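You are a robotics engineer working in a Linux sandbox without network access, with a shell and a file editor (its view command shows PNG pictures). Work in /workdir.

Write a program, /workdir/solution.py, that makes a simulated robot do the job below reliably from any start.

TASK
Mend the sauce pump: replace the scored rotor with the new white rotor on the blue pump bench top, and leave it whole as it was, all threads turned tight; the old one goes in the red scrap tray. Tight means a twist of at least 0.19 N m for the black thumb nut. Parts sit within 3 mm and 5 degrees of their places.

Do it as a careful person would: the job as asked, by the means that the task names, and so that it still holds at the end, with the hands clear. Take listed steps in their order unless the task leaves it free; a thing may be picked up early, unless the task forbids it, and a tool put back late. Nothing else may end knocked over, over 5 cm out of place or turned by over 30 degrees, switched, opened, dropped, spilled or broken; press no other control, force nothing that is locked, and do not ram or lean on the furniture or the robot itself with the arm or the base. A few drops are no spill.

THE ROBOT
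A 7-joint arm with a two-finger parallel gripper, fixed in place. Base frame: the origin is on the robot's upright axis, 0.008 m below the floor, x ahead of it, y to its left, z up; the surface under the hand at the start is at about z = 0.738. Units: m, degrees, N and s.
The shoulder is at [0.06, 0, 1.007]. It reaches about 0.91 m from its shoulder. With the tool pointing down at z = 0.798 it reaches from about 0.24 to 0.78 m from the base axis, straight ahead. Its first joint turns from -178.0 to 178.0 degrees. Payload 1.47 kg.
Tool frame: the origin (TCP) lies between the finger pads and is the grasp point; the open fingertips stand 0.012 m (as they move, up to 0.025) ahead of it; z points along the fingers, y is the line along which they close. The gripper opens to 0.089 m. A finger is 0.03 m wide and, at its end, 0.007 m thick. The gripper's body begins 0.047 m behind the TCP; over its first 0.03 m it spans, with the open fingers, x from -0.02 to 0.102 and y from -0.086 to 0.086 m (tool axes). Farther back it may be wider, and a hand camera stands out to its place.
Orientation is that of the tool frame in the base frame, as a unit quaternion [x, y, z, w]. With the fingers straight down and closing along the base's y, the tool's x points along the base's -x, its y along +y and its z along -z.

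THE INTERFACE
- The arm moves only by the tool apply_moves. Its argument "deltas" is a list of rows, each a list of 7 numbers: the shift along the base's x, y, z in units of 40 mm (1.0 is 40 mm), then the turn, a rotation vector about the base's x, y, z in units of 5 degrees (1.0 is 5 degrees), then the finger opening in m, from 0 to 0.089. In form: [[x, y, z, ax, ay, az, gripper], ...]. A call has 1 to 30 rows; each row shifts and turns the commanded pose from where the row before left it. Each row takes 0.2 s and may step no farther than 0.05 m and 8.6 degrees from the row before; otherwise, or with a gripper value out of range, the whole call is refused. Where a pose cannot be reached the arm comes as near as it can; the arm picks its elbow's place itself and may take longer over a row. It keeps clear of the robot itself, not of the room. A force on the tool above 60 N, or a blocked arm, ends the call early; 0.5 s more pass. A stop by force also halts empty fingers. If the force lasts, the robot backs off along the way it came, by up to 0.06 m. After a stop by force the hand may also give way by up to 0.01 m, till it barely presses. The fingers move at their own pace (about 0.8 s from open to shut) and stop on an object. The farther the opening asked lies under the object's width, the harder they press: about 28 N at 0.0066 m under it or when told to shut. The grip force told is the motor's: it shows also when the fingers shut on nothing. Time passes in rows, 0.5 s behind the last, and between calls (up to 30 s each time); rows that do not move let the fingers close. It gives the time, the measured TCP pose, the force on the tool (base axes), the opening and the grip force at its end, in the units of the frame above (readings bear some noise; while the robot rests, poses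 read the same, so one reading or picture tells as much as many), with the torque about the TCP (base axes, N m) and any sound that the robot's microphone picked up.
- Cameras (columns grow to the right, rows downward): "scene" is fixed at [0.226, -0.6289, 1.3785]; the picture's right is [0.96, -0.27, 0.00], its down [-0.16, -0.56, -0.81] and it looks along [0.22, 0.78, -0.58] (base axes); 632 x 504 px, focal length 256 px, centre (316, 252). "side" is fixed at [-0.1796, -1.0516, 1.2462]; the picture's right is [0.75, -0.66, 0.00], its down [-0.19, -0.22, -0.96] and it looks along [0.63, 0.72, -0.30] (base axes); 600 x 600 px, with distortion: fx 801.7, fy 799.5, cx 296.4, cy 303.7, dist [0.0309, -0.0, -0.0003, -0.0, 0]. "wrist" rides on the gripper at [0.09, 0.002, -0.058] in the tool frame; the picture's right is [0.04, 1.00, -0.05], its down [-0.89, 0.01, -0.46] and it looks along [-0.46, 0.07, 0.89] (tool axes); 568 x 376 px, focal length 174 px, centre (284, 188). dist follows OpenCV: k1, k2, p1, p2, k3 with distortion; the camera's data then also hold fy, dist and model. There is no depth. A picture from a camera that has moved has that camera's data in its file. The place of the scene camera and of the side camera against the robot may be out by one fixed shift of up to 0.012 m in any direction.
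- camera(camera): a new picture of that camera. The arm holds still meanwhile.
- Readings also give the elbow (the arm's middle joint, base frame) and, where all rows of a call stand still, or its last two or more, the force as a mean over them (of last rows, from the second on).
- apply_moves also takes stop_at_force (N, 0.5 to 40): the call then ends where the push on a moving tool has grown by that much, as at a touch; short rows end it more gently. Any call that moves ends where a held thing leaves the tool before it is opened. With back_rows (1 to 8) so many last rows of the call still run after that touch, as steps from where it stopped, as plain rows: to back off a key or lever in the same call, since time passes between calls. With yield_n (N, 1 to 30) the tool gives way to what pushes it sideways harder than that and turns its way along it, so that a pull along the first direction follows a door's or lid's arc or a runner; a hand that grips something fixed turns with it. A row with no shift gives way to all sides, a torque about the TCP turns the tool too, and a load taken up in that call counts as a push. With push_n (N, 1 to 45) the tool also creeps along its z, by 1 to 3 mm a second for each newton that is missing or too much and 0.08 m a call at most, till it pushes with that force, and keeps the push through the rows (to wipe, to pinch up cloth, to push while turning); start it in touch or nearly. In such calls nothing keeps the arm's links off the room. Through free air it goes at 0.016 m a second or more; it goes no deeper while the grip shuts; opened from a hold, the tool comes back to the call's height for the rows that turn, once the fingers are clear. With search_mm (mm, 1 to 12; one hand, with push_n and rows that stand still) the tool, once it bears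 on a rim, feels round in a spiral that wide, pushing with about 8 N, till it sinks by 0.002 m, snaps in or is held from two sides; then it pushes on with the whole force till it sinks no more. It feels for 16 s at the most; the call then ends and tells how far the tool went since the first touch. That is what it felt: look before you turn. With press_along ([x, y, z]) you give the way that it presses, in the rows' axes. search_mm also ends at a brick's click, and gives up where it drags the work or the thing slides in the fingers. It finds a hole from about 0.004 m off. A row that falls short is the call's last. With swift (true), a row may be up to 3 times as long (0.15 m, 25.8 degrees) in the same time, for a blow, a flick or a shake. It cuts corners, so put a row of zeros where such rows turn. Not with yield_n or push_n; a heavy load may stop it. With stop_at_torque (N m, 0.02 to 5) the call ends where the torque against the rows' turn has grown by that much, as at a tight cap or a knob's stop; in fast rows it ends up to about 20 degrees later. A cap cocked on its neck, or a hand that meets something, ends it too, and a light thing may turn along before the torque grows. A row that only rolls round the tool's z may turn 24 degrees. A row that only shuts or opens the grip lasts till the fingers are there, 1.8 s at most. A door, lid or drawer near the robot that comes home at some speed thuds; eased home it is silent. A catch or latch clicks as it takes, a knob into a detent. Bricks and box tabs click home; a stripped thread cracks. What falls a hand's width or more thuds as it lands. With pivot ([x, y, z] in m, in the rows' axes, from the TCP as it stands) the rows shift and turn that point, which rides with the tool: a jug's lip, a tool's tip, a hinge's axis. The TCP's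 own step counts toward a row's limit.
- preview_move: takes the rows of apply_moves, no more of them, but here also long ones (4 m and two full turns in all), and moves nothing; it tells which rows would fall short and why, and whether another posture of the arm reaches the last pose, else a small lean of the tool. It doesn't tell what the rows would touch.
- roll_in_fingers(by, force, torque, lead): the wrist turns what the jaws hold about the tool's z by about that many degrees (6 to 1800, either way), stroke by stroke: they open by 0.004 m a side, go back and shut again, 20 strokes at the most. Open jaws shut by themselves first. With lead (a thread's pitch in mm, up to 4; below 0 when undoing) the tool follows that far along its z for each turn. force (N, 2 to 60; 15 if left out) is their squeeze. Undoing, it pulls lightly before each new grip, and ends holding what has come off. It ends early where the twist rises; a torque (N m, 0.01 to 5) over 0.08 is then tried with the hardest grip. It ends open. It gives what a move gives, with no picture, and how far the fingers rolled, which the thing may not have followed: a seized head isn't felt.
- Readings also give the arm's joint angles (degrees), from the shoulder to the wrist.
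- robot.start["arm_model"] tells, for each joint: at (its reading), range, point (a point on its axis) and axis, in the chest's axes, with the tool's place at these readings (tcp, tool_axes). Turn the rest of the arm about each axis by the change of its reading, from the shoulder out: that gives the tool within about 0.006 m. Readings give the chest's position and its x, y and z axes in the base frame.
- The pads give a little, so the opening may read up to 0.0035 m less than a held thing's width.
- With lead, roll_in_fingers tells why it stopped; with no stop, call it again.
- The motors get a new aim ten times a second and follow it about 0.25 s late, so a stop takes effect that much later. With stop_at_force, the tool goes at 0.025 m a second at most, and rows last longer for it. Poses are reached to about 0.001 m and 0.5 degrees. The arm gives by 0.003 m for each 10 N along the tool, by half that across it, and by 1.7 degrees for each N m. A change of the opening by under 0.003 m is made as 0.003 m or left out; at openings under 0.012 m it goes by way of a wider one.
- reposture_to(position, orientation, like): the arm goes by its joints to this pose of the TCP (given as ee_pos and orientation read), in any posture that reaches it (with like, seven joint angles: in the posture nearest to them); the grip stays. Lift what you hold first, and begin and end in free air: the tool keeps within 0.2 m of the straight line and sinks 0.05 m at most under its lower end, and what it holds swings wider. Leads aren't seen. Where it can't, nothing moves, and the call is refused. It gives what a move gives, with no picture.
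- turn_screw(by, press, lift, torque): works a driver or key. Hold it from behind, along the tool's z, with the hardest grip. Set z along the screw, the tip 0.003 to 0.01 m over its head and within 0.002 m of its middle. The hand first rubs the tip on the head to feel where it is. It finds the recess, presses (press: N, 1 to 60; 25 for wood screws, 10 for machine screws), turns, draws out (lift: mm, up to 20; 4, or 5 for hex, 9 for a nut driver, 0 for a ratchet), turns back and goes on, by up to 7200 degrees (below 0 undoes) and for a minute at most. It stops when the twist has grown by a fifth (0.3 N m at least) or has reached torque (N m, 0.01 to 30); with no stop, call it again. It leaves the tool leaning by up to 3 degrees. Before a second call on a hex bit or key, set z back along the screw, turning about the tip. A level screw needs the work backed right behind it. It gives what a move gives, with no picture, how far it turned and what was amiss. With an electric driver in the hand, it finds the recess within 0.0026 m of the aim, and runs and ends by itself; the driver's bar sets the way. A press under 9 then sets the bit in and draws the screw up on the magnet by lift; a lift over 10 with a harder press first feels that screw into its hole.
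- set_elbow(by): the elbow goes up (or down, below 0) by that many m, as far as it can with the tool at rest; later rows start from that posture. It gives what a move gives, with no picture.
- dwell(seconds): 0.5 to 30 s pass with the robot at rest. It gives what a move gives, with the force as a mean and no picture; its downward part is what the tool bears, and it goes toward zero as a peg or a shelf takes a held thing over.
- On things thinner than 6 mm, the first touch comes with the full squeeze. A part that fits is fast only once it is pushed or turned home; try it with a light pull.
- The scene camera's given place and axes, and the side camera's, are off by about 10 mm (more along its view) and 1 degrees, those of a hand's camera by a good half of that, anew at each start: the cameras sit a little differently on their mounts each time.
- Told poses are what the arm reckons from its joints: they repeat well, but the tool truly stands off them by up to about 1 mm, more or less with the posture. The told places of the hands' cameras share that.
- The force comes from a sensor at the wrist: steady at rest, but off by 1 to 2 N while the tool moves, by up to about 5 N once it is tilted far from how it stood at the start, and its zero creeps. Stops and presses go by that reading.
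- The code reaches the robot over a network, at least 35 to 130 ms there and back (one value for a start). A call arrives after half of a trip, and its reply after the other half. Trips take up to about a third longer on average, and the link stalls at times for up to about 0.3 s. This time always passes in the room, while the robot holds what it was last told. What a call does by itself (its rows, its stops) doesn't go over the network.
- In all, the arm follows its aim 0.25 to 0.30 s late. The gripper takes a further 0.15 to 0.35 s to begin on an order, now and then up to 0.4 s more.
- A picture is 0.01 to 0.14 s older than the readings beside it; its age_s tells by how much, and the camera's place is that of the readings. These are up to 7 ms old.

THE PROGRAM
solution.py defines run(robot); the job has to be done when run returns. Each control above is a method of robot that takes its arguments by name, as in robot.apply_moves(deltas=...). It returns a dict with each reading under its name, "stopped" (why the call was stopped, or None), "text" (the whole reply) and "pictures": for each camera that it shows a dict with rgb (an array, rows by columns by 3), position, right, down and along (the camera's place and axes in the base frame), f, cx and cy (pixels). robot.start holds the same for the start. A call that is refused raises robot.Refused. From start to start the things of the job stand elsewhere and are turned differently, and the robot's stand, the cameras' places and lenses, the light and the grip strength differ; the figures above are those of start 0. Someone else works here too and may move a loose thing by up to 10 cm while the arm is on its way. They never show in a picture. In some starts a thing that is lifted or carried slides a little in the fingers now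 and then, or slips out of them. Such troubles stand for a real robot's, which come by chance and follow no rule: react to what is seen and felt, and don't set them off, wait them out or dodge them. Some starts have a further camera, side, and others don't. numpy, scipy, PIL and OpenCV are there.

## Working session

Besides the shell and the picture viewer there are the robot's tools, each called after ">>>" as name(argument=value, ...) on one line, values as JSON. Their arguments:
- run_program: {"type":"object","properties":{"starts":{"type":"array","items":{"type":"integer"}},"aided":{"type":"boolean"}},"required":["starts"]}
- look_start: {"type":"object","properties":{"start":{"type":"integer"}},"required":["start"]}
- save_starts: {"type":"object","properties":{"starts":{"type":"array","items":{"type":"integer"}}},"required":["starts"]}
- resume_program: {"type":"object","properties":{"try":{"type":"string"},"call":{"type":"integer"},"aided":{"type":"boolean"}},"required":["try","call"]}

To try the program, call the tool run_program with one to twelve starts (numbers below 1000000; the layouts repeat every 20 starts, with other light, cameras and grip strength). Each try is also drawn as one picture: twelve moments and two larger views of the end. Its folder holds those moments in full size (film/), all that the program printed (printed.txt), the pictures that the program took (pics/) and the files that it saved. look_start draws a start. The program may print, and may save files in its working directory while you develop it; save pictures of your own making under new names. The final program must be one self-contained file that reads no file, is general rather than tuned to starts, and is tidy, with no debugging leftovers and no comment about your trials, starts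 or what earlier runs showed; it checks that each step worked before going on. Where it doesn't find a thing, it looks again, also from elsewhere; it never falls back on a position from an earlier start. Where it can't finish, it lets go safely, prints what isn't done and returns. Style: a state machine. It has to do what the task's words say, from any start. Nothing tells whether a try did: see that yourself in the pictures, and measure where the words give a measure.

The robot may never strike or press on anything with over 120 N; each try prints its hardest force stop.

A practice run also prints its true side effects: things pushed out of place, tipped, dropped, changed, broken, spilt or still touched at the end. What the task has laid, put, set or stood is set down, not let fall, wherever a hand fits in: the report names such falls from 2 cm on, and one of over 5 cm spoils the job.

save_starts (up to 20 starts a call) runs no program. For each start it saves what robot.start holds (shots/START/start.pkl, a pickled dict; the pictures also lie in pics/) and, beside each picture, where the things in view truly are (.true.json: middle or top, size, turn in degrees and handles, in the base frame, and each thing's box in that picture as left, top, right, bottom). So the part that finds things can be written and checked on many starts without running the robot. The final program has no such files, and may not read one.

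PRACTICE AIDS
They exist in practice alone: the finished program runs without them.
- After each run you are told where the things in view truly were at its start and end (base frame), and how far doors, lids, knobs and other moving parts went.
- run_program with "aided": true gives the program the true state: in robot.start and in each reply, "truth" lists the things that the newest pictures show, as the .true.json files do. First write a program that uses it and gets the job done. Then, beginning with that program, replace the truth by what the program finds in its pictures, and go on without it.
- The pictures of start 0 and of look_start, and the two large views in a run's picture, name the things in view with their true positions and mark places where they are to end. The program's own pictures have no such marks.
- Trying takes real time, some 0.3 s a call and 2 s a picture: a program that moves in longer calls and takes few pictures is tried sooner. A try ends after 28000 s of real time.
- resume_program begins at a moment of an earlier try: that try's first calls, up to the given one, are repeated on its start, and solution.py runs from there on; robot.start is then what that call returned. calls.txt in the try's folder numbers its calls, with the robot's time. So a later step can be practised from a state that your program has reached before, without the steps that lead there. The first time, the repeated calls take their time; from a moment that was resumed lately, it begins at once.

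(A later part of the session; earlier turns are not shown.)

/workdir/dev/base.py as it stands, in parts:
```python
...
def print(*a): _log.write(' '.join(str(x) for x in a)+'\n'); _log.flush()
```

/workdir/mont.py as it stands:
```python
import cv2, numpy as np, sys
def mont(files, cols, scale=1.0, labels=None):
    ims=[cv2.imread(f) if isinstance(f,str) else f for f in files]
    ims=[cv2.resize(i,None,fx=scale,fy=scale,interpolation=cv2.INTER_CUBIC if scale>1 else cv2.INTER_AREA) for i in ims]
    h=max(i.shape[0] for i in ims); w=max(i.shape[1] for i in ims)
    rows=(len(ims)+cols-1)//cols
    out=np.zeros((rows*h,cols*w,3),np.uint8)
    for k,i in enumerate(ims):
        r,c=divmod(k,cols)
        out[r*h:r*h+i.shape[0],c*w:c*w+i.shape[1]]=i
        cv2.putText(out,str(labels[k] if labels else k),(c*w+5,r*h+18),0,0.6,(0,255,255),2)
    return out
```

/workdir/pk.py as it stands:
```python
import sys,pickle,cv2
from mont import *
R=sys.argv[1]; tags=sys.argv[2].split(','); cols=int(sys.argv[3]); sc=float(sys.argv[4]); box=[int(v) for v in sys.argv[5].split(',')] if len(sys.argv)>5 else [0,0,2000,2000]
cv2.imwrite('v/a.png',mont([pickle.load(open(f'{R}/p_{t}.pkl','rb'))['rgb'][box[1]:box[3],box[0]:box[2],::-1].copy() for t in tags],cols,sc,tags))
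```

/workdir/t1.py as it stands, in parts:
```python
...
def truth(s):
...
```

View /workdir/v/a.png

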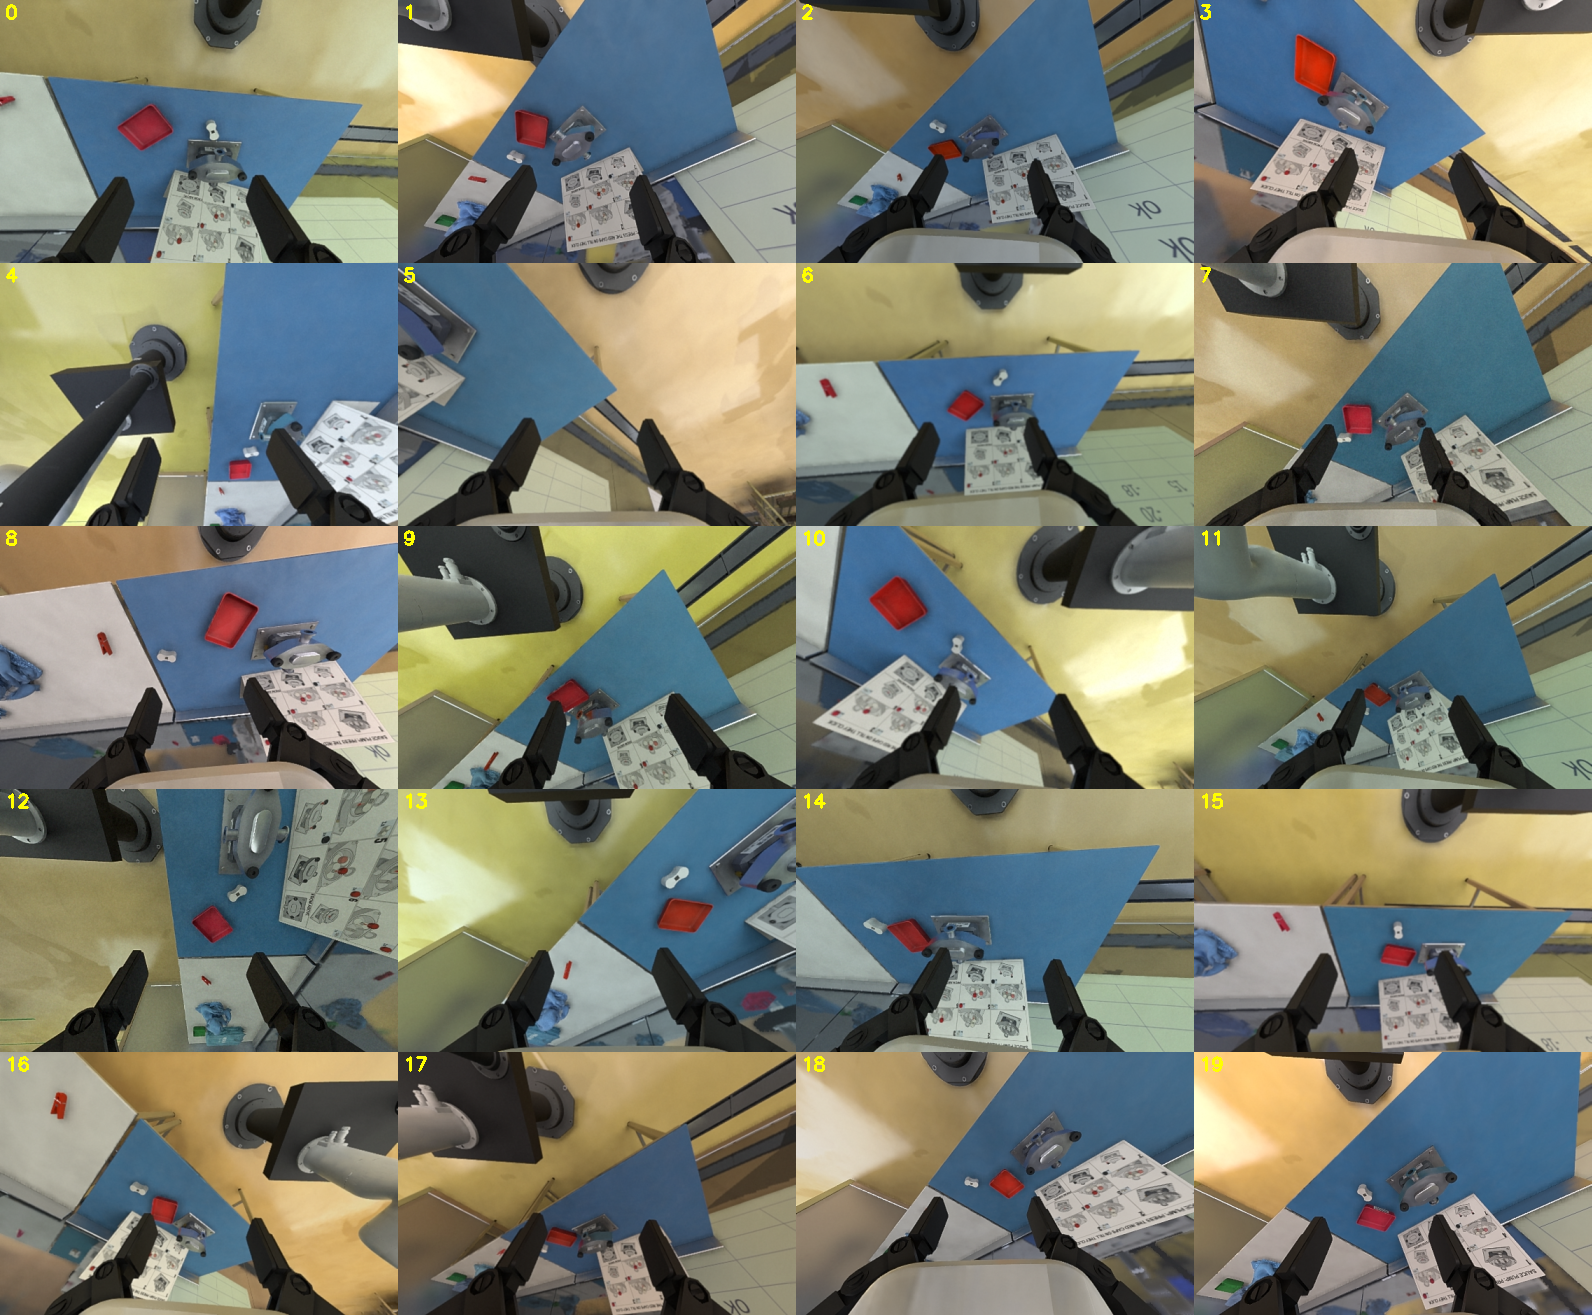

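View /workdir/v/b.png

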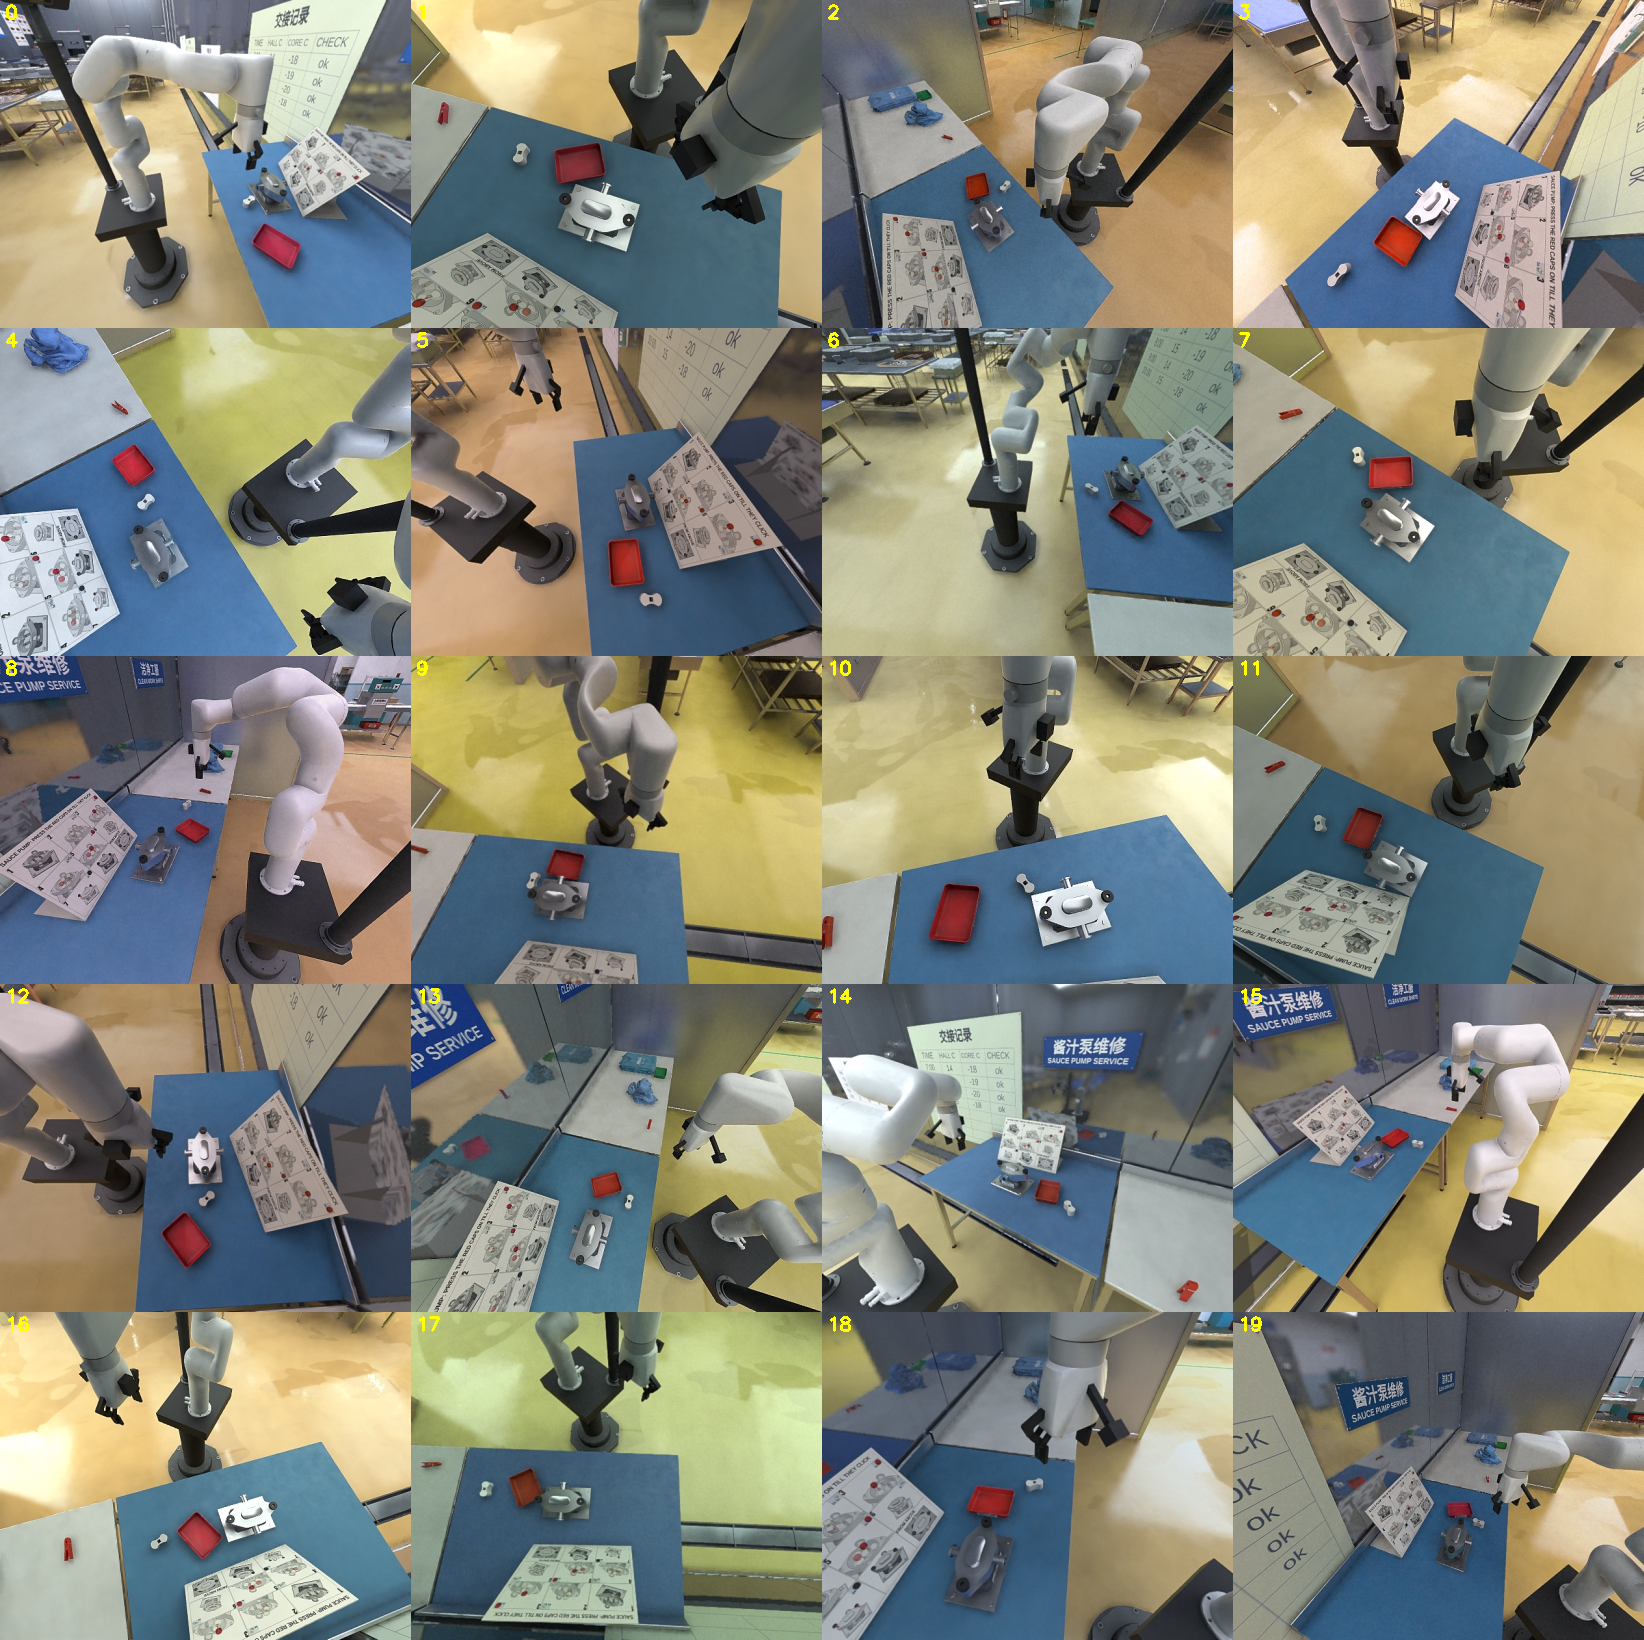

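```bash
cd /workdir && ls runs/002_start0 runs/007_start0 runs/008_start0 runs/009_start0 runs/011_start0 runs/013_start0 | tr '\n' ' '; python pk.py runs/002_start0 a,b,c,d,e,f,g,h,i 3 1.0; cp v/a.png v/b.png; python pk.py runs/008_start0 a,b,c,d,e,f,g,h,i 3 1.0; cat dev/e2.py
```

```text
runs/002_start0: calls.txt film film.png p_a.pkl p_b.pkl p_c.pkl p_d.pkl p_e.pkl p_f.pkl p_g.pkl p_h.pkl p_i.pkl p_j0.pkl p_j1.pkl p_j2.pkl pics printed.txt solution.py  runs/007_start0: calls.txt film film.png p_c.pkl p_d.pkl p_e.pkl p_f.pkl p_g.pkl pics printed.txt solution.py  runs/008_start0: calls.txt film film.png p_a.pkl p_b.pkl p_c.pkl p_d.pkl p_e.pkl p_f.pkl p_g.pkl p_h.pkl p_i.pkl p_j.pkl p_k.pkl pics printed.txt solution.py  runs/009_start0: calls.txt film film.png p_a.pkl p_b.pkl p_c.pkl p_d.pkl pics printed.txt solution.py  runs/011_start0: calls.txt film film.png p_a.pkl p_b.pkl p_c.pkl pics printed.txt solution.py  runs/013_start0: calls.txt film film.png log.txt p_a.pkl p_b.pkl p_c.pkl p_d0.pkl p_d1.pkl p_e.pkl pics printed.txt solution.py def run(robot):
    a=Arm(robot); a.last=robot.dwell(seconds=0.5); a.grip=0.02
    c=np.array([0.691,-0.149,0.845]); n1=np.array([0.696,-0.065,0.849]); n2=np.array([0.687,-0.233,0.849])
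    a.go(a.pos+[0,0,0.06])
    a.go([0.60,0.05,0.93],turn=-120)
    a.cam(tag='a')
    a.go([0.60,0.05,0.775])
    a.go([0.60,0.05,0.75],step=0.002,stop_at_force=3)
    a.go(grip=0.05)
    a.go(a.pos+[0,0,0.05])
    a.cam(tag='b')
    a.go([0.60,0.05,0.93])
    a.go([n1[0],n1[1],0.93])
    a.go([n1[0],n1[1],0.868])
    a.take(robot.roll_in_fingers(by=-1800,force=30,lead=-1.25),'roll')
    if a.last['gripper_force']<5: a.take(robot.roll_in_fingers(by=-1800,force=30,lead=-1.25),'roll')
    a.grip=0.02
    a.go(a.pos+[0,0,0.06])
    j=a.last['joint angles'][6]
    a.go([0.66,0.05,0.93],turn=j+60)
    a.go([0.66,0.05,0.775])
    a.go([0.66,0.05,0.75],step=0.002,stop_at_force=3)
    a.go(grip=0.06)
    a.go([0.66,0.05,0.93])
    a.go([c[0],c[1],0.93],yaw=-93)
    a.cam(tag='c')
    a.go([c[0],c[1],0.867])
    a.go(grip=0.0,hold=3)
    a.go(a.pos+[0,0,0.02],step=0.004)
    a.cam(tag='d')
    a.go(a.pos+[0,0,0.05],hold=3)
    a.cam('side',tag='e')
    a.go([0.64,0.17,0.93],yaw=-183)
    a.go([0.64,0.17,0.79])
    a.go([0.64,0.17,0.75],step=0.002,stop_at_force=3)
    a.go(grip=0.07)
    a.go([0.64,0.17,0.93])
    a.go([c[0],c[1]-0.06,0.93],yaw=-93)
    a.cam(tag='f')
    a.go([c[0],c[1]-0.07,0.89])
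    a.cam(tag='g')
    a.go([c[0]-0.07,c[1],0.89],yaw=-183)
    a.cam(tag='h')
    a.go([c[0]-0.1,c[1],1.0])
    a.cam('side',tag='i')
```

View /workdir/v/b.png

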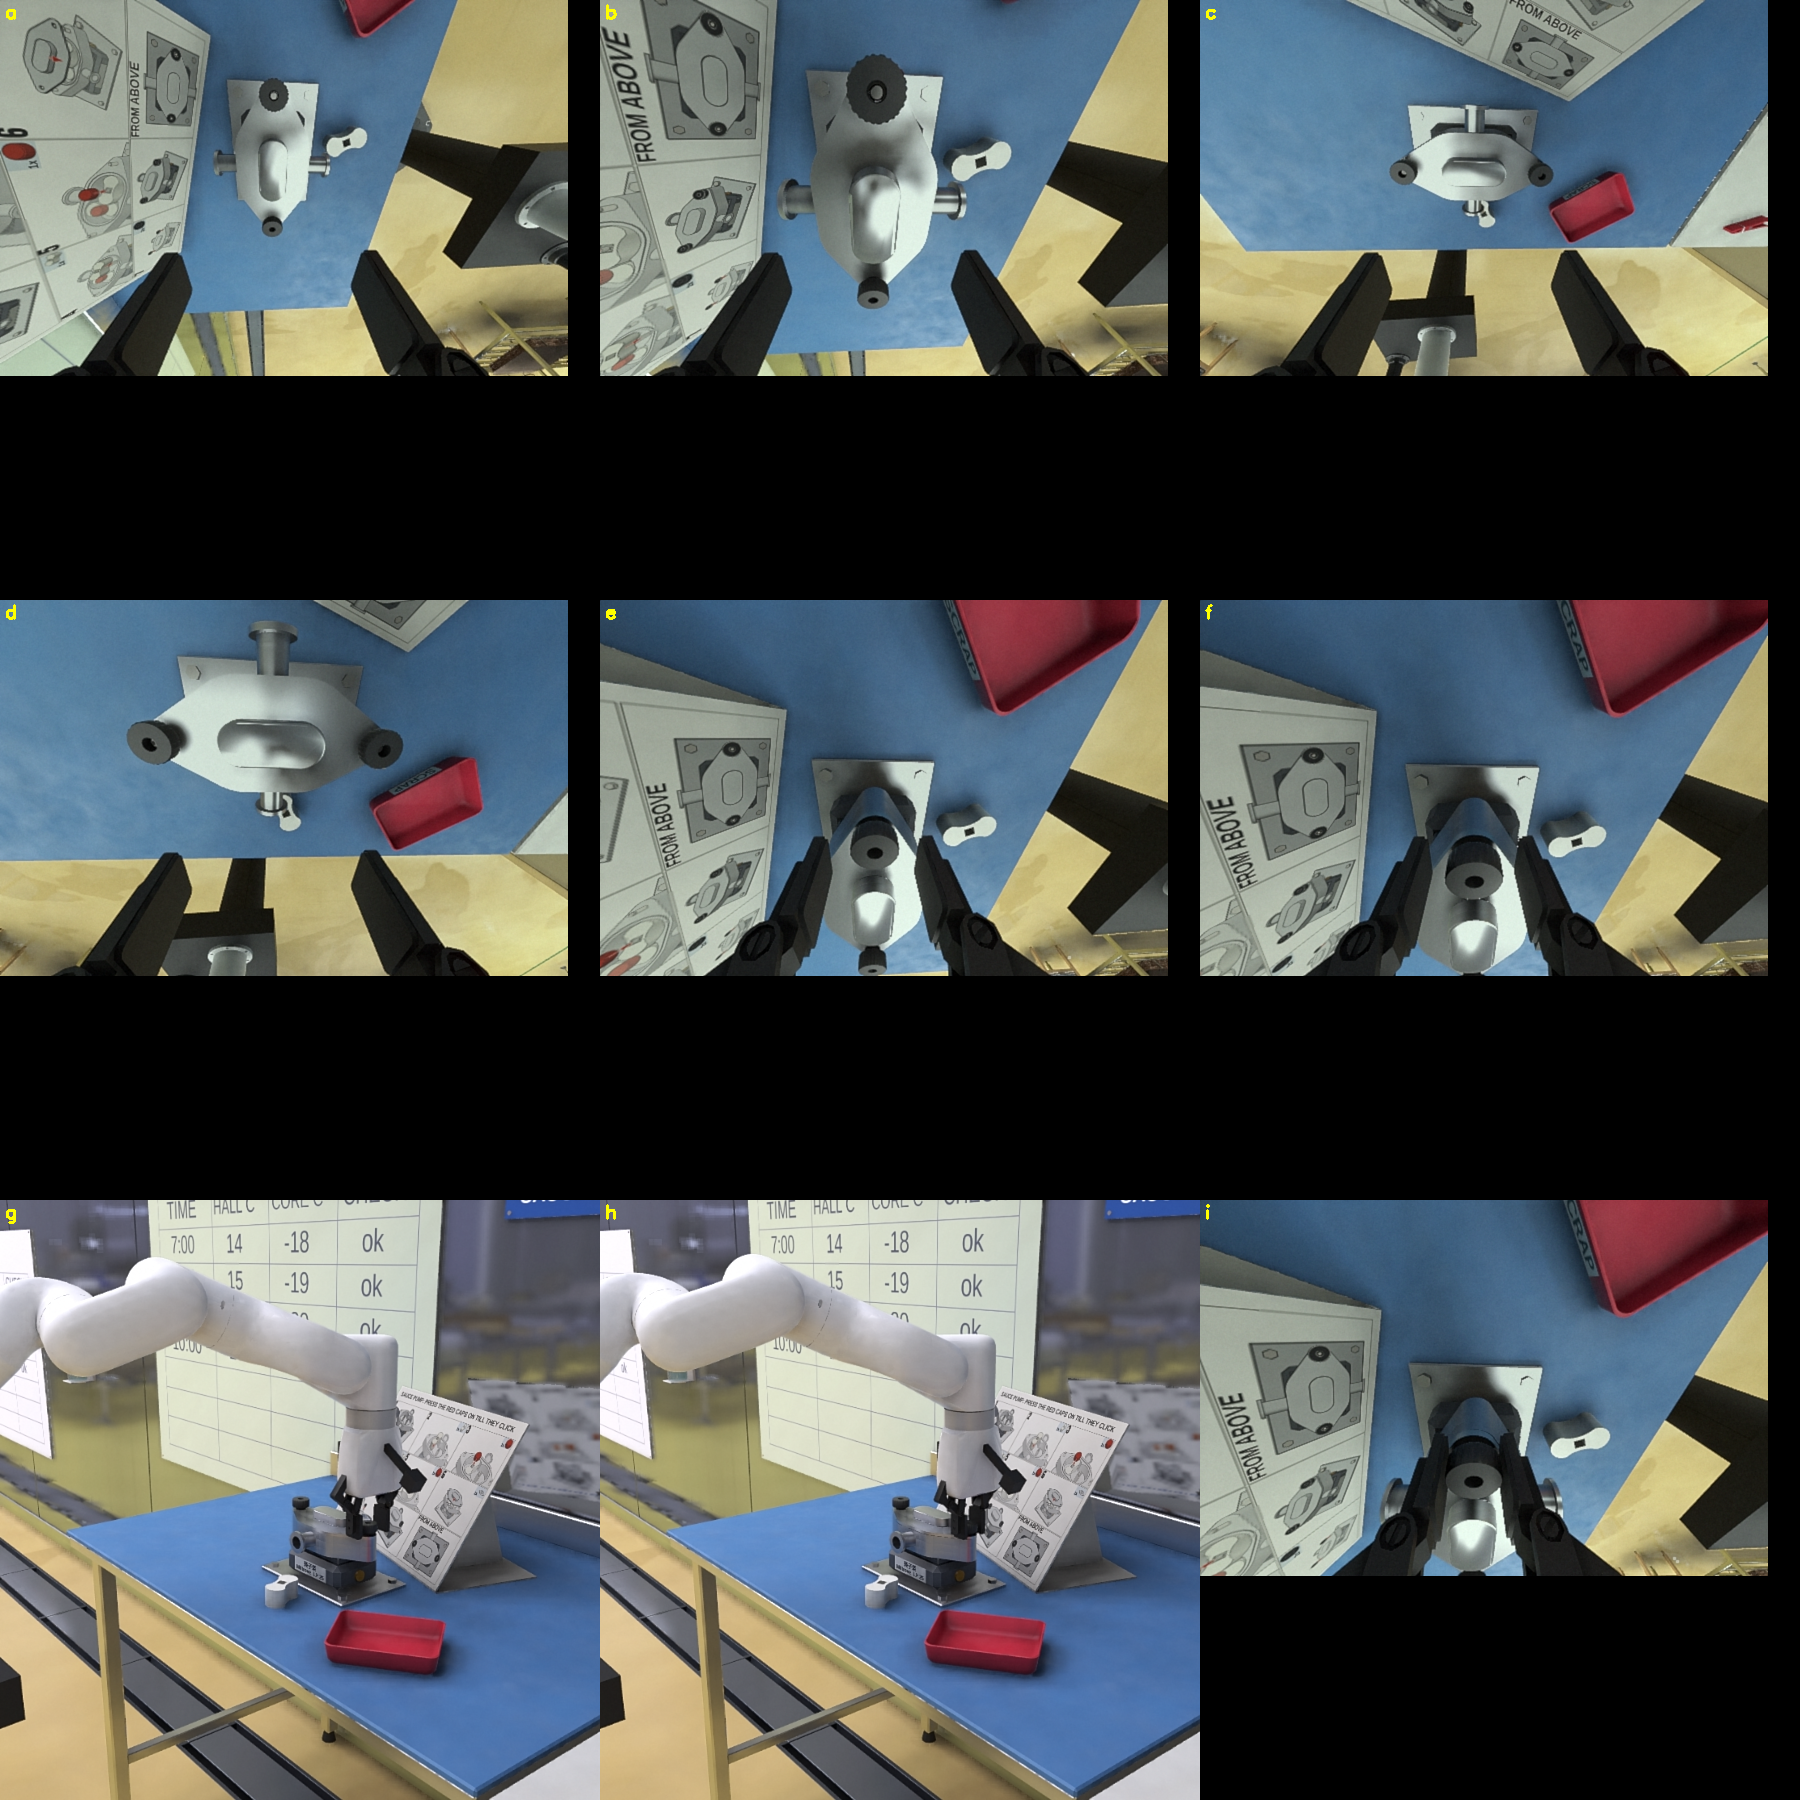

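View /workdir/v/a.png

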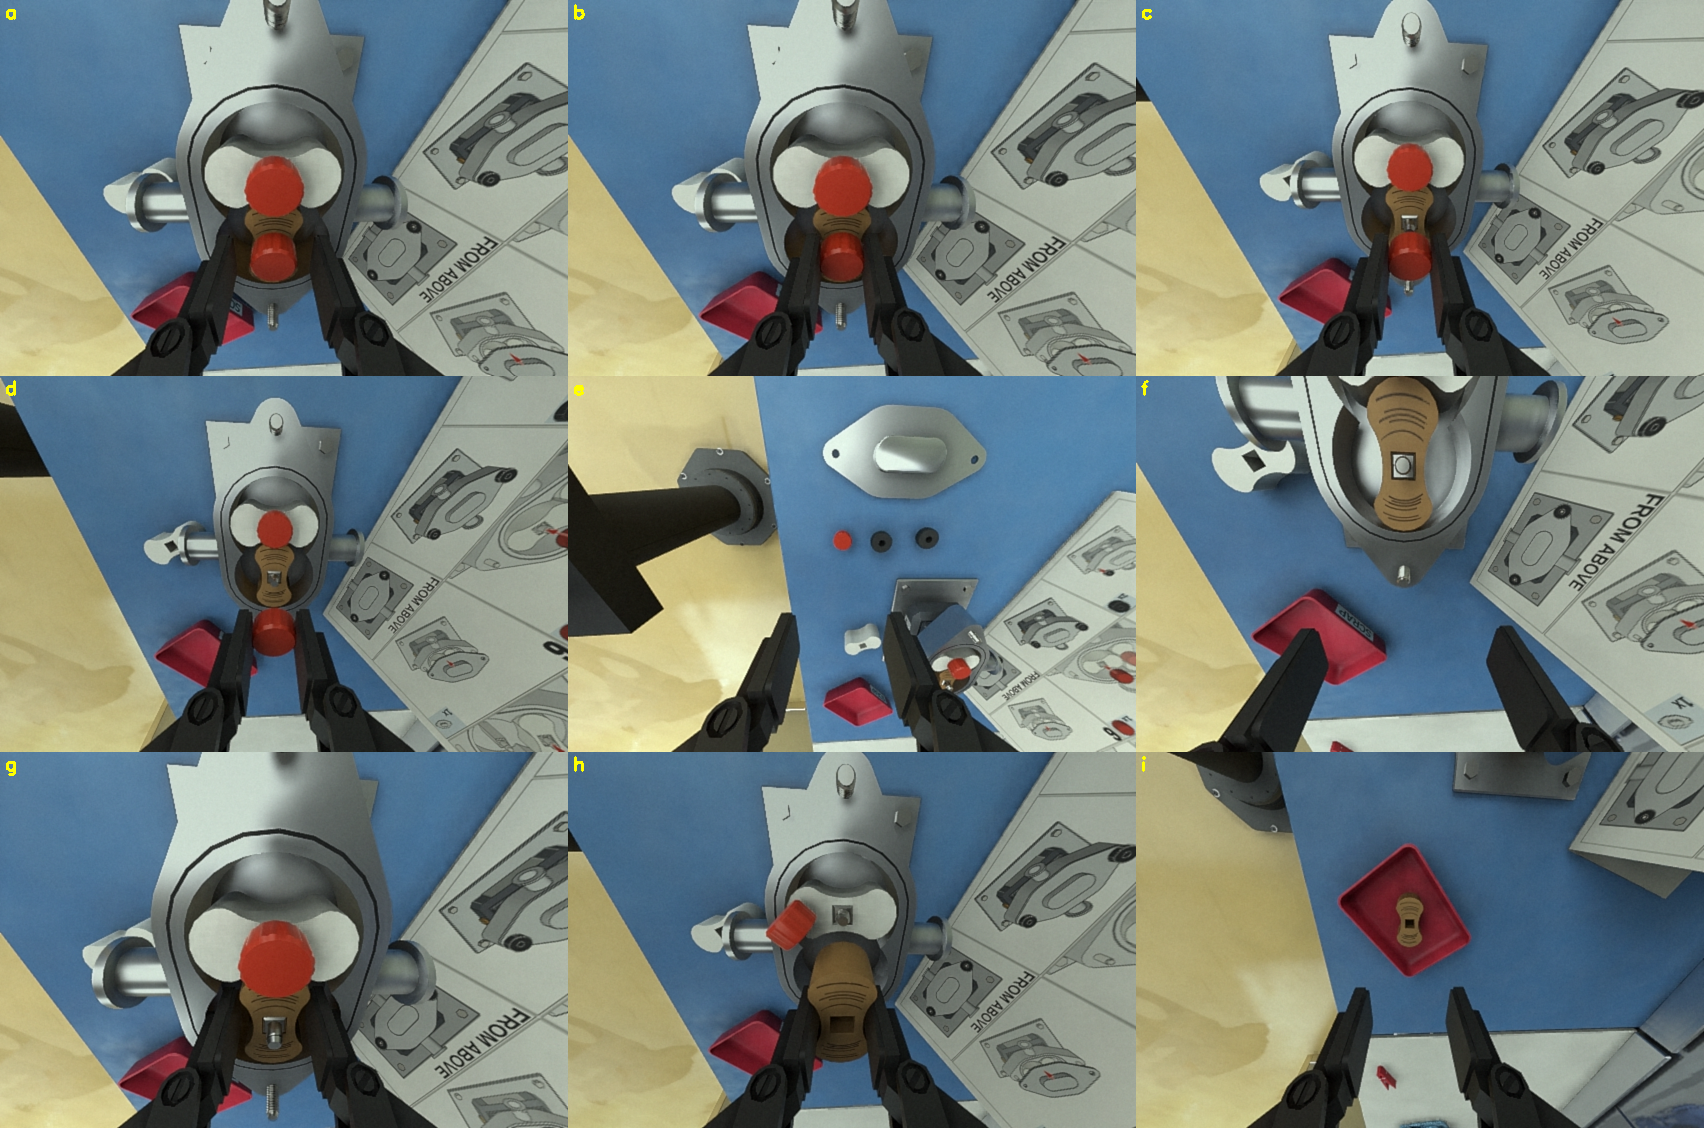

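```bash
cd /workdir && python -c "
import pickle,numpy as np
from t1 import truth
np.set_printoptions(suppress=True,linewidth=200)
d=pickle.load(open('shots/0/start.pkl','rb'))
print(d['arm_model']); print({k:v for k,v in d['pictures']['wrist'].items() if k!='rgb'})
for s in range(20):
    d=pickle.load(open(f'shots/{s}/start.pkl','rb')); T=truth(s)
    for k,v in truth(s+20).items(): T.setdefault(k,v)
    sh=np.array([.06,0,0]); c=np.array(T['pump cover'][0]['centre']); y=np.radians(T['pump cover'][0]['yaw']); M=np.array([[np.cos(y),np.sin(y)],[-np.sin(y),np.cos(y)]])
    ax=np.array([np.cos(y),np.sin(y),0])
    az=lambda p: round(float(np.degrees(np.arctan2(p[1],p[0]-.06))))
    e=np.array(d['ee_pos'])
    card=[v[0] for k,v in T.items() if 'leaf' in k or 'card' in k]
    print(s,'base in pump frame',(M@(sh-c)[:2]).round(2),'nut r',[round(float(np.hypot(*(c+k*0.084*ax-sh)[:2])),3) for k in (-1,1)],'az pump',az(c),'tray',az(T['scrap tray'][0]['top']),'hand',az(e),'r %.2f z %.2f'%(np.hypot(e[0]-.06,e[1]),e[2]),np.round(d['joint angles']),[((M@(np.array(k['centre'])-c)[:2]).round(2),round(k['yaw']-np.degrees(y))%360) for k in card], [k for k in T if k not in ('white rotor','pump cover','black thumb nut','scrap tray','red scrap tray')] if s<1 else '')
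"
```

```text
{'at': [-31.79, -2.31, 1.04, 99.93, 0.03, 82.39, 149.24], 'range': [[-175.0, 175.0], [-116.0, 118.0], [-175.0, 175.0], [-3.0, 181.0], [-175.0, 175.0], [-95.0, 178.0], [-175.0, 175.0]], 'point': [[0.06, 0.0, 0.0], [0.06, 0.0, 0.0], [0.0499, 0.0062, 0.2928], [0.095, -0.0206, 0.2949], [0.3956, -0.1994, 0.3263], [0.3956, -0.1994, 0.3263], [0.4609, -0.2383, 0.2293]], 'axis': [[0.0, 0.0, 1.0], [0.5269, 0.85, 0.0], [-0.0343, 0.0213, 0.9992], [0.5113, 0.8594, -0.0007], [0.8518, -0.5069, -0.1325], [0.5114, 0.8593, -0.0001], [-0.0002, -0.0001, -1.0]], 'slides': [False, False, False, False, False, False, False], 'tcp': [0.4609, -0.2383, 0.0795], 'tool_axes': [[-1.0, -0.0001, 0.0002], [-0.0001, 1.0, -0.0001], [-0.0002, -0.0001, -1.0]]}
{'position': array([ 0.3707, -0.2372,  1.1443]), 'right': array([-0.0443,  0.9975,  0.054 ]), 'down': array([0.8895, 0.0147, 0.4566]), 'along': array([ 0.4547,  0.0683, -0.8881]), 'f': 173.5, 'cx': 284.0, 'cy': 188.0, 'age_s': 0.04}
0 base in pump frame [-0.12 -0.64] nut r [0.639, 0.668] az pump -13 tray -38 hand -31 r 0.47 z 1.09 [-32.  -2.   1. 100.   0.  82. 149.] [] []
1 base in pump frame [-0.01 -0.51] nut r [0.52, 0.523] az pump 48 tray 31 hand 68 r 0.48 z 1.08 [  67.   -1.    0.  100.    0.   81. -112.] [] 
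2 base in pump frame [-0.08 -0.63] nut r [0.626, 0.648] az pump 34 tray 13 hand 54 r 0.50 z 1.10 [  54.    4.    1.   91.    0.   85. -126.] [] 
3 base in pump frame [-0.19 -0.56] nut r [0.571, 0.624] az pump -57 tray -73 hand -55 r 0.39 z 1.11 [-55. -16.   0. 110.   0.  86. 125.] [] 
4 base in pump frame [-0.04 -0.64] nut r [0.643, 0.653] az pump 82 tray 51 hand 122 r 0.42 z 1.07 [137. -12. -14. 113.  -3.  79. -56.] [] 
5 base in pump frame [-0.13 -0.62] nut r [0.626, 0.661] az pump -60 tray -82 hand -17 r 0.40 z 1.04 [-44. -16.  23. 120.   6.  75. 157.] [] 
6 base in pump frame [ 0.05 -0.59] nut r [0.606, 0.592] az pump 6 tray -16 hand -11 r 0.31 z 1.12 [-101.  -63.   42.  116.   41.  113.  120.] [] 
7 base in pump frame [-0.1  -0.58] nut r [0.583, 0.612] az pump 41 tray 23 hand 54 r 0.39 z 1.05 [  53.  -18.    1.  122.    0.   76. -126.] [] 
8 base in pump frame [-0.  -0.5] nut r [0.507, 0.507] az pump 1 tray -28 hand -40 r 0.49 z 1.02 [-37.   2.  -4. 106.   0.  73. 140.] [] 
9 base in pump frame [-0.07 -0.56] nut r [0.564, 0.585] az pump 32 tray 28 hand 73 r 0.38 z 1.05 [  73.  -19.    0.  121.    0.   77. -107.] [] 
10 base in pump frame [-0.06 -0.63] nut r [0.63, 0.645] az pump -51 tray -81 hand -66 r 0.35 z 1.06 [-66. -26.  -0. 127.   0.  79. 114.] [] 
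11 base in pump frame [-0.02 -0.61] nut r [0.618, 0.623] az pump 38 tray 19 hand 65 r 0.35 z 1.13 [  65.  -23.   -0.  113.    0.   90. -115.] [] 
12 base in pump frame [-0.05 -0.63] nut r [0.631, 0.644] az pump 88 tray 60 hand 74 r 0.51 z 1.12 [  74.    8.    0.   82.    0.   90. -106.] [] 
13 base in pump frame [ 0.21 -0.59] nut r [0.662, 0.605] az pump 67 tray 44 hand 22 r 0.34 z 1.07 [  71.  -36.  -35.  125.  -20.   86. -138.] [] 
14 base in pump frame [-0.04 -0.58] nut r [0.578, 0.59] az pump 3 tray -16 hand 25 r 0.40 z 1.03 [  86.  -25.  -51.  121.  -20.   77. -138.] [] 
15 base in pump frame [-0.06 -0.65] nut r [0.654, 0.669] az pump -7 tray -25 hand -53 r 0.43 z 1.08 [-53.  -9.   0. 108.   0.  81. 127.] [] 
16 base in pump frame [ 0.02 -0.62] nut r [0.626, 0.62] az pump -45 tray -64 hand -96 r 0.39 z 1.09 [-96. -17.   0. 114.   0.  84.  84.] [] 
17 base in pump frame [ 0.05 -0.64] nut r [0.656, 0.644] az pump 44 tray 26 hand 88 r 0.43 z 1.05 [ 87. -10.   0. 113.   0.  76. -92.] [] 
18 base in pump frame [-0.01 -0.65] nut r [0.653, 0.655] az pump 46 tray 28 hand 32 r 0.48 z 1.12 [  24.    2.    9.   89.   -0.   89. -147.] [] 
19 base in pump frame [-0.06 -0.52] nut r [0.522, 0.541] az pump 34 tray 11 hand 29 r 0.35 z 1.08 [  63.  -28.  -26.  122.  -12.   84. -139.] [] 
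```

```bash
cd /workdir && cat dev/e11.py; cat runs/014_start6/printed.txt | tail -30 | cut -c1-300; grep -h -o "'name': '[a-z ]*'" -r runs/00[789]*/printed.txt | sort | uniq -c; python -c "
import pickle
for t in pickle.load(open('runs/008_start0/p_f.pkl','rb'))['truth']: print(t)
for t in pickle.load(open('runs/008_start0/p_e.pkl','rb'))['truth']: print(t)
"
```

```text
def run(robot):
    a=Arm(robot); a.quiet=True
    T=robot.start['truth']
    nuts=[t for t in T if 'nut' in t['name']]
    n=np.array(min(nuts,key=lambda t:t['centre'][2])['centre'])
    a.go([n[0],n[1],1.0],turn=a.j7); a.go([n[0],n[1],n[2]+0.06],grip=0.045); a.go([n[0],n[1],n[2]+0.0185]); a.jaws(0)
    y0=a.yaw
    def rep(tag):
        tq=[a.last['torque'][2]]+[robot.dwell(seconds=0.5)['torque'][2] for k in range(2)]
        a.cam(tag='x'); t=min([t for t in a.truth if 'nut' in t['name']],key=lambda t:np.linalg.norm(np.array(t['centre'])-n))
        print(tag,'tool %.1f'%wrap(a.yaw-y0),'nut',t['yaw'],tq,a.last['opening'],a.last['gripper_force'],a.last.get('heard',''),(a.last['stopped'] or '')[:60])
    rep('0')
    for k in range(8):
        a.roll(3,per=3); rep('loosen')
    a.roll(60,per=10); rep('loosen')
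    a.roll(-120,per=6,stop_at_torque=0.1); rep('stop')
    for k in range(12):
        a.roll(-4,per=2); rep('tighten')
    a.roll(90,per=10); rep('loosen')
    a.jaws(0.04)
    a.quiet=False; a.take(robot.roll_in_fingers(by=360,force=30,torque=0.27,lead=1.25)); a.quiet=True; a.sync(); rep('rif')
    a.jaws(0); y0=a.yaw
    for k in range(6):
        a.roll(3,per=3); rep('loosen')
{'name': 'white rotor', 'centre': [0.692, -0.126, 0.819], 'size': [0.067, 0.033, 0.03], 'yaw': -3.0, 'tilt': 0, 'foot_top_z': [0.804, 0.834]}
{'name': 'white rotor', 'centre': [0.569, -0.164, 0.753], 'size': [0.067, 0.033, 0.03], 'yaw': 20.0, 'tilt': 0, 'foot_top_z': [0.738, 0.768]}
{'name': 'pump cover', 'centre': [0.621, 0.13, 0.748], 'size': [0.196, 0.092, 0.02], 'yaw': 177.0, 'tilt': 0, 'foot_top_z': [0.738, 0.758]}
{'name': 'black thumb nut', 'centre': [0.66, 0.03, 0.747], 'size': [0.03, 0.03, 0.018], 'yaw': -30.0, 'tilt': 0, 'foot_top_z': [0.738, 0.756]}
{'name': 'black thumb nut', 'centre': [0.595, 0.027, 0.747], 'size': [0.03, 0.03, 0.018], 'yaw': 166.0, 'tilt': 0, 'foot_top_z': [0.738, 0.756]}
{'name': 'scored rotor', 'centre': [0.69, -0.172, 0.819], 'size': [0.067, 0.033, 0.03], 'yaw': -93.0, 'tilt': 0, 'foot_top_z': [0.804, 0.834]}
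{'name': 'scrap tray', 'top': [0.564, -0.389, 0.742], 'size': [0.136, 0.101], 'yaw': 124.0}
{'name': 'red scrap tray', 'centre': [0.564, -0.389, 0.753], 'size': [0.15, 0.115, 0.03], 'yaw': 124.0, 'tilt': 0, 'foot_top_z': [0.738, 0.768]}
{'name': 'leaflet', 'centre': [0.932, -0.144, 0.871], 'size': [0.42, 0.193, 0.265], 'yaw': -111.0, 'tilt': 0, 'foot_top_z': [0.738, 1.004]}
{'name': 'white rotor', 'centre': [0.692, -0.126, 0.819], 'size': [0.067, 0.033, 0.03], 'yaw': -3.0, 'tilt': 0, 'foot_top_z': [0.804, 0.834]}
{'name': 'white rotor', 'centre': [0.569, -0.164, 0.753], 'size': [0.067, 0.033, 0.03], 'yaw': 20.0, 'tilt': 0, 'foot_top_z': [0.738, 0.768]}
{'name': 'pump cover', 'centre': [0.621, 0.13, 0.748], 'size': [0.196, 0.092, 0.02], 'yaw': 177.0, 'tilt': 0, 'foot_top_z': [0.738, 0.758]}
{'name': 'red rotor cap', 'centre': [0.692, -0.126, 0.842], 'size': [0.026, 0.026, 0.014], 'yaw': -93.0, 'tilt': 0, 'foot_top_z': [0.835, 0.849]}
{'name': 'red rotor cap', 'centre': [0.541, 0.03, 0.745], 'size': [0.026, 0.026, 0.014], 'yaw': -93.0, 'tilt': 0, 'foot_top_z': [0.738, 0.752]}
{'name': 'black thumb nut', 'centre': [0.66, 0.03, 0.747], 'size': [0.03, 0.03, 0.018], 'yaw': -30.0, 'tilt': 0, 'foot_top_z': [0.738, 0.756]}
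{'name': 'black thumb nut', 'centre': [0.595, 0.027, 0.747], 'size': [0.03, 0.03, 0.018], 'yaw': 166.0, 'tilt': 0, 'foot_top_z': [0.738, 0.756]}
{'name': 'scored rotor', 'centre': [0.69, -0.172, 0.819], 'size': [0.067, 0.033, 0.03], 'yaw': -93.0, 'tilt': 0, 'foot_top_z': [0.804, 0.834]}
{'name': 'scrap tray', 'top': [0.564, -0.389, 0.742], 'size': [0.136, 0.101], 'yaw': 124.0}
{'name': 'leaflet', 'centre': [0.932, -0.144, 0.871], 'size': [0.42, 0.193, 0.265], 'yaw': -111.0, 'tilt': 0, 'foot_top_z': [0.738, 1.004]}
```

```bash
cd /workdir && cut -c1-170 runs/014_start6/log.txt; echo; cut -c1-170 runs/014_start8/log.txt
```

```text
0 tool 0.0 nut -88.0 [0.1, 0.15, 0.14] 0.03 28.5  
loosen tool 2.9 nut -86.0 [-0.09, -0.08, -0.08] 0.03 27.7  
loosen tool 5.7 nut -83.0 [0.0, 0.0, -0.01] 0.03 27.6  
loosen tool 8.8 nut -80.0 [-0.02, -0.02, -0.01] 0.03 28.5  
loosen tool 12.1 nut -76.0 [0.0, -0.02, -0.01] 0.03 28.2  
loosen tool 14.8 nut -74.0 [-0.02, -0.01, -0.01] 0.03 28.2  
loosen tool 17.9 nut -70.0 [-0.02, -0.02, -0.01] 0.03 27.7  
loosen tool 21.1 nut -67.0 [0.0, -0.01, -0.01] 0.03 27.8  
loosen tool 23.6 nut -65.0 [0.0, -0.01, -0.01] 0.03 28.3  
loosen tool 84.0 nut -4.0 [-0.02, -0.02, -0.01] 0.03 28.0  
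stop tool -0.8 nut -89.0 [-0.15, 0.11, 0.13] 0.03 28.2  stopped in row 16: the torque grew by the amount asked; the 
tighten tool -4.3 nut -92.0 [-0.08, -0.16, 0.07] 0.03 28.2  
tighten tool -8.2 nut -96.0 [0.22, 0.05, -0.17] 0.03 27.1  
tighten tool -12.3 nut -99.0 [-0.17, -0.18, -0.03] 0.03 27.4  
tighten tool -16.0 nut -102.0 [0.24, 0.05, 0.02] 0.0296 28.4  
tighten tool -20.0 nut -104.0 [0.14, 0.07, -0.15] 0.0296 27.7  
tighten tool -23.9 nut -104.0 [0.32, 0.17, -0.13] 0.0296 27.7  
tighten tool -28.0 nut -105.0 [0.13, 0.24, 0.18] 0.0292 27.6  
tighten tool -31.9 nut -108.0 [0.45, 0.09, 0.03] 0.0292 27.8  
tighten tool -35.8 nut -111.0 [0.17, 0.16, 0.08] 0.0288 28.3  
tighten tool -39.7 nut -113.0 [0.26, 0.0, 0.25] 0.0288 27.2  
tighten tool -43.5 nut -116.0 [0.34, 0.1, 0.06] 0.0292 28.1  
tighten tool -47.3 nut -119.0 [0.62, 0.45, 0.11] 0.0292 28.0  
loosen tool 42.0 nut -34.0 [0.0, -0.01, -0.01] 0.0292 27.5  
>> 120  [647.9 145.3 865.9] F [0.2 0.2 0.5] T [0.01, 0.04, 0.0] op 44.0/0 yaw 91.3 tilt -0.2,-0.0 J7 70 fingers rolled: 63.0 | strokes: 3 | stopped: the twist at the wris
rif tool -29.0 nut -105.0 [0.0, 0.0, 0.0] 0.044 0.1  the twist at the wrist rose to the torque asked for
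loosen tool 2.8 nut -103.0 [-0.33, -0.28, -0.32] 0.0292 27.9  
loosen tool 6.0 nut -99.0 [-0.26, -0.23, 0.1] 0.0292 27.4  
loosen tool 9.3 nut -96.0 [-0.12, -0.11, -0.12] 0.0292 27.9  
loosen tool 11.9 nut -93.0 [-0.05, -0.18, 0.16] 0.0292 27.9  
loosen tool 15.0 nut -90.0 [0.13, -0.15, 0.14] 0.0288 27.5  
loosen tool 18.1 nut -87.0 [-0.05, 0.13, -0.11] 0.0288 27.9  

0 tool 0.0 nut -89.0 [-0.08, 0.03, -0.01] 0.0293 27.2  
loosen tool 2.9 nut -85.0 [-0.02, -0.08, 0.0] 0.0293 28.1  
loosen tool 6.2 nut -82.0 [0.0, 0.01, 0.01] 0.0293 28.0  
loosen tool 9.0 nut -79.0 [0.0, -0.01, 0.02] 0.0293 28.6  
loosen tool 11.9 nut -77.0 [-0.01, 0.01, -0.01] 0.0293 28.4  
loosen tool 15.2 nut -73.0 [0.0, -0.01, -0.02] 0.0293 28.2  
loosen tool 18.1 nut -70.0 [0.0, -0.01, -0.01] 0.0293 27.7  
loosen tool 20.8 nut -67.0 [-0.02, -0.03, -0.01] 0.0293 27.5  
loosen tool 24.1 nut -64.0 [-0.01, -0.02, -0.01] 0.0293 27.9  
loosen tool 84.3 nut -4.0 [0.01, 0.0, -0.01] 0.0293 28.1  
stop tool -1.0 nut -88.0 [-0.13, 0.13, -0.12] 0.0293 28.0  stopped in row 16: the torque grew by the amount asked; the 
tighten tool -4.7 nut -92.0 [-0.16, 0.0, 0.0] 0.0293 27.8  
tighten tool -8.4 nut -95.0 [-0.04, 0.2, -0.11] 0.0293 27.8  
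tighten tool -12.5 nut -99.0 [0.07, -0.01, 0.19] 0.0287 27.3  
tighten tool -16.5 nut -102.0 [0.04, -0.04, 0.04] 0.0287 27.5  
tighten tool -20.2 nut -105.0 [0.21, 0.01, 0.18] 0.0287 27.8  
tighten tool -24.0 nut -108.0 [0.53, 0.12, 0.15] 0.0287 27.9  
tighten tool -28.0 nut -111.0 [0.29, 0.3, 0.09] 0.0293 27.6  
tighten tool -31.8 nut -114.0 [0.49, 0.35, 0.23] 0.0293 27.5  
tighten tool -35.8 nut -117.0 [0.62, 0.35, 0.15] 0.0293 27.6  
tighten tool -39.9 nut -117.0 [0.43, 0.15, 0.08] 0.0296 28.1  
tighten tool -43.9 nut -117.0 [0.44, 0.29, 0.13] 0.0296 28.1  
tighten tool -48.0 nut -117.0 [0.4, 0.17, 0.05] 0.0299 27.9  
loosen tool 41.5 nut -45.0 [-0.02, -0.01, -0.01] 0.0287 27.8  
>> 124  [558.2  90.  854.2] F [-0.2  0.1  0.2] T [-0.01, -0.02, 0.0] op 44.1/0 yaw -174.4 tilt 0.0,-0.2 J7 10 fingers rolled: 40.0 | strokes: 2 | stopped: the twist at th
rif tool 45.9 nut -100.0 [0.0, 0.0, 0.0] 0.0441 0.0  the twist at the wrist rose to the torque asked for
loosen tool 2.6 nut -98.0 [-0.27, 0.15, 0.16] 0.0287 28.2  
loosen tool 5.9 nut -94.0 [-0.04, 0.01, 0.01] 0.0287 27.7  
loosen tool 9.0 nut -91.0 [-0.02, 0.0, -0.01] 0.0287 28.2  
loosen tool 12.0 nut -88.0 [-0.12, -0.01, -0.02] 0.0287 28.3  
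loosen tool 15.1 nut -85.0 [0.05, -0.01, 0.0] 0.0287 28.1  
loosen tool 17.9 nut -83.0 [-0.01, -0.01, -0.01] 0.0287 27.9  
```

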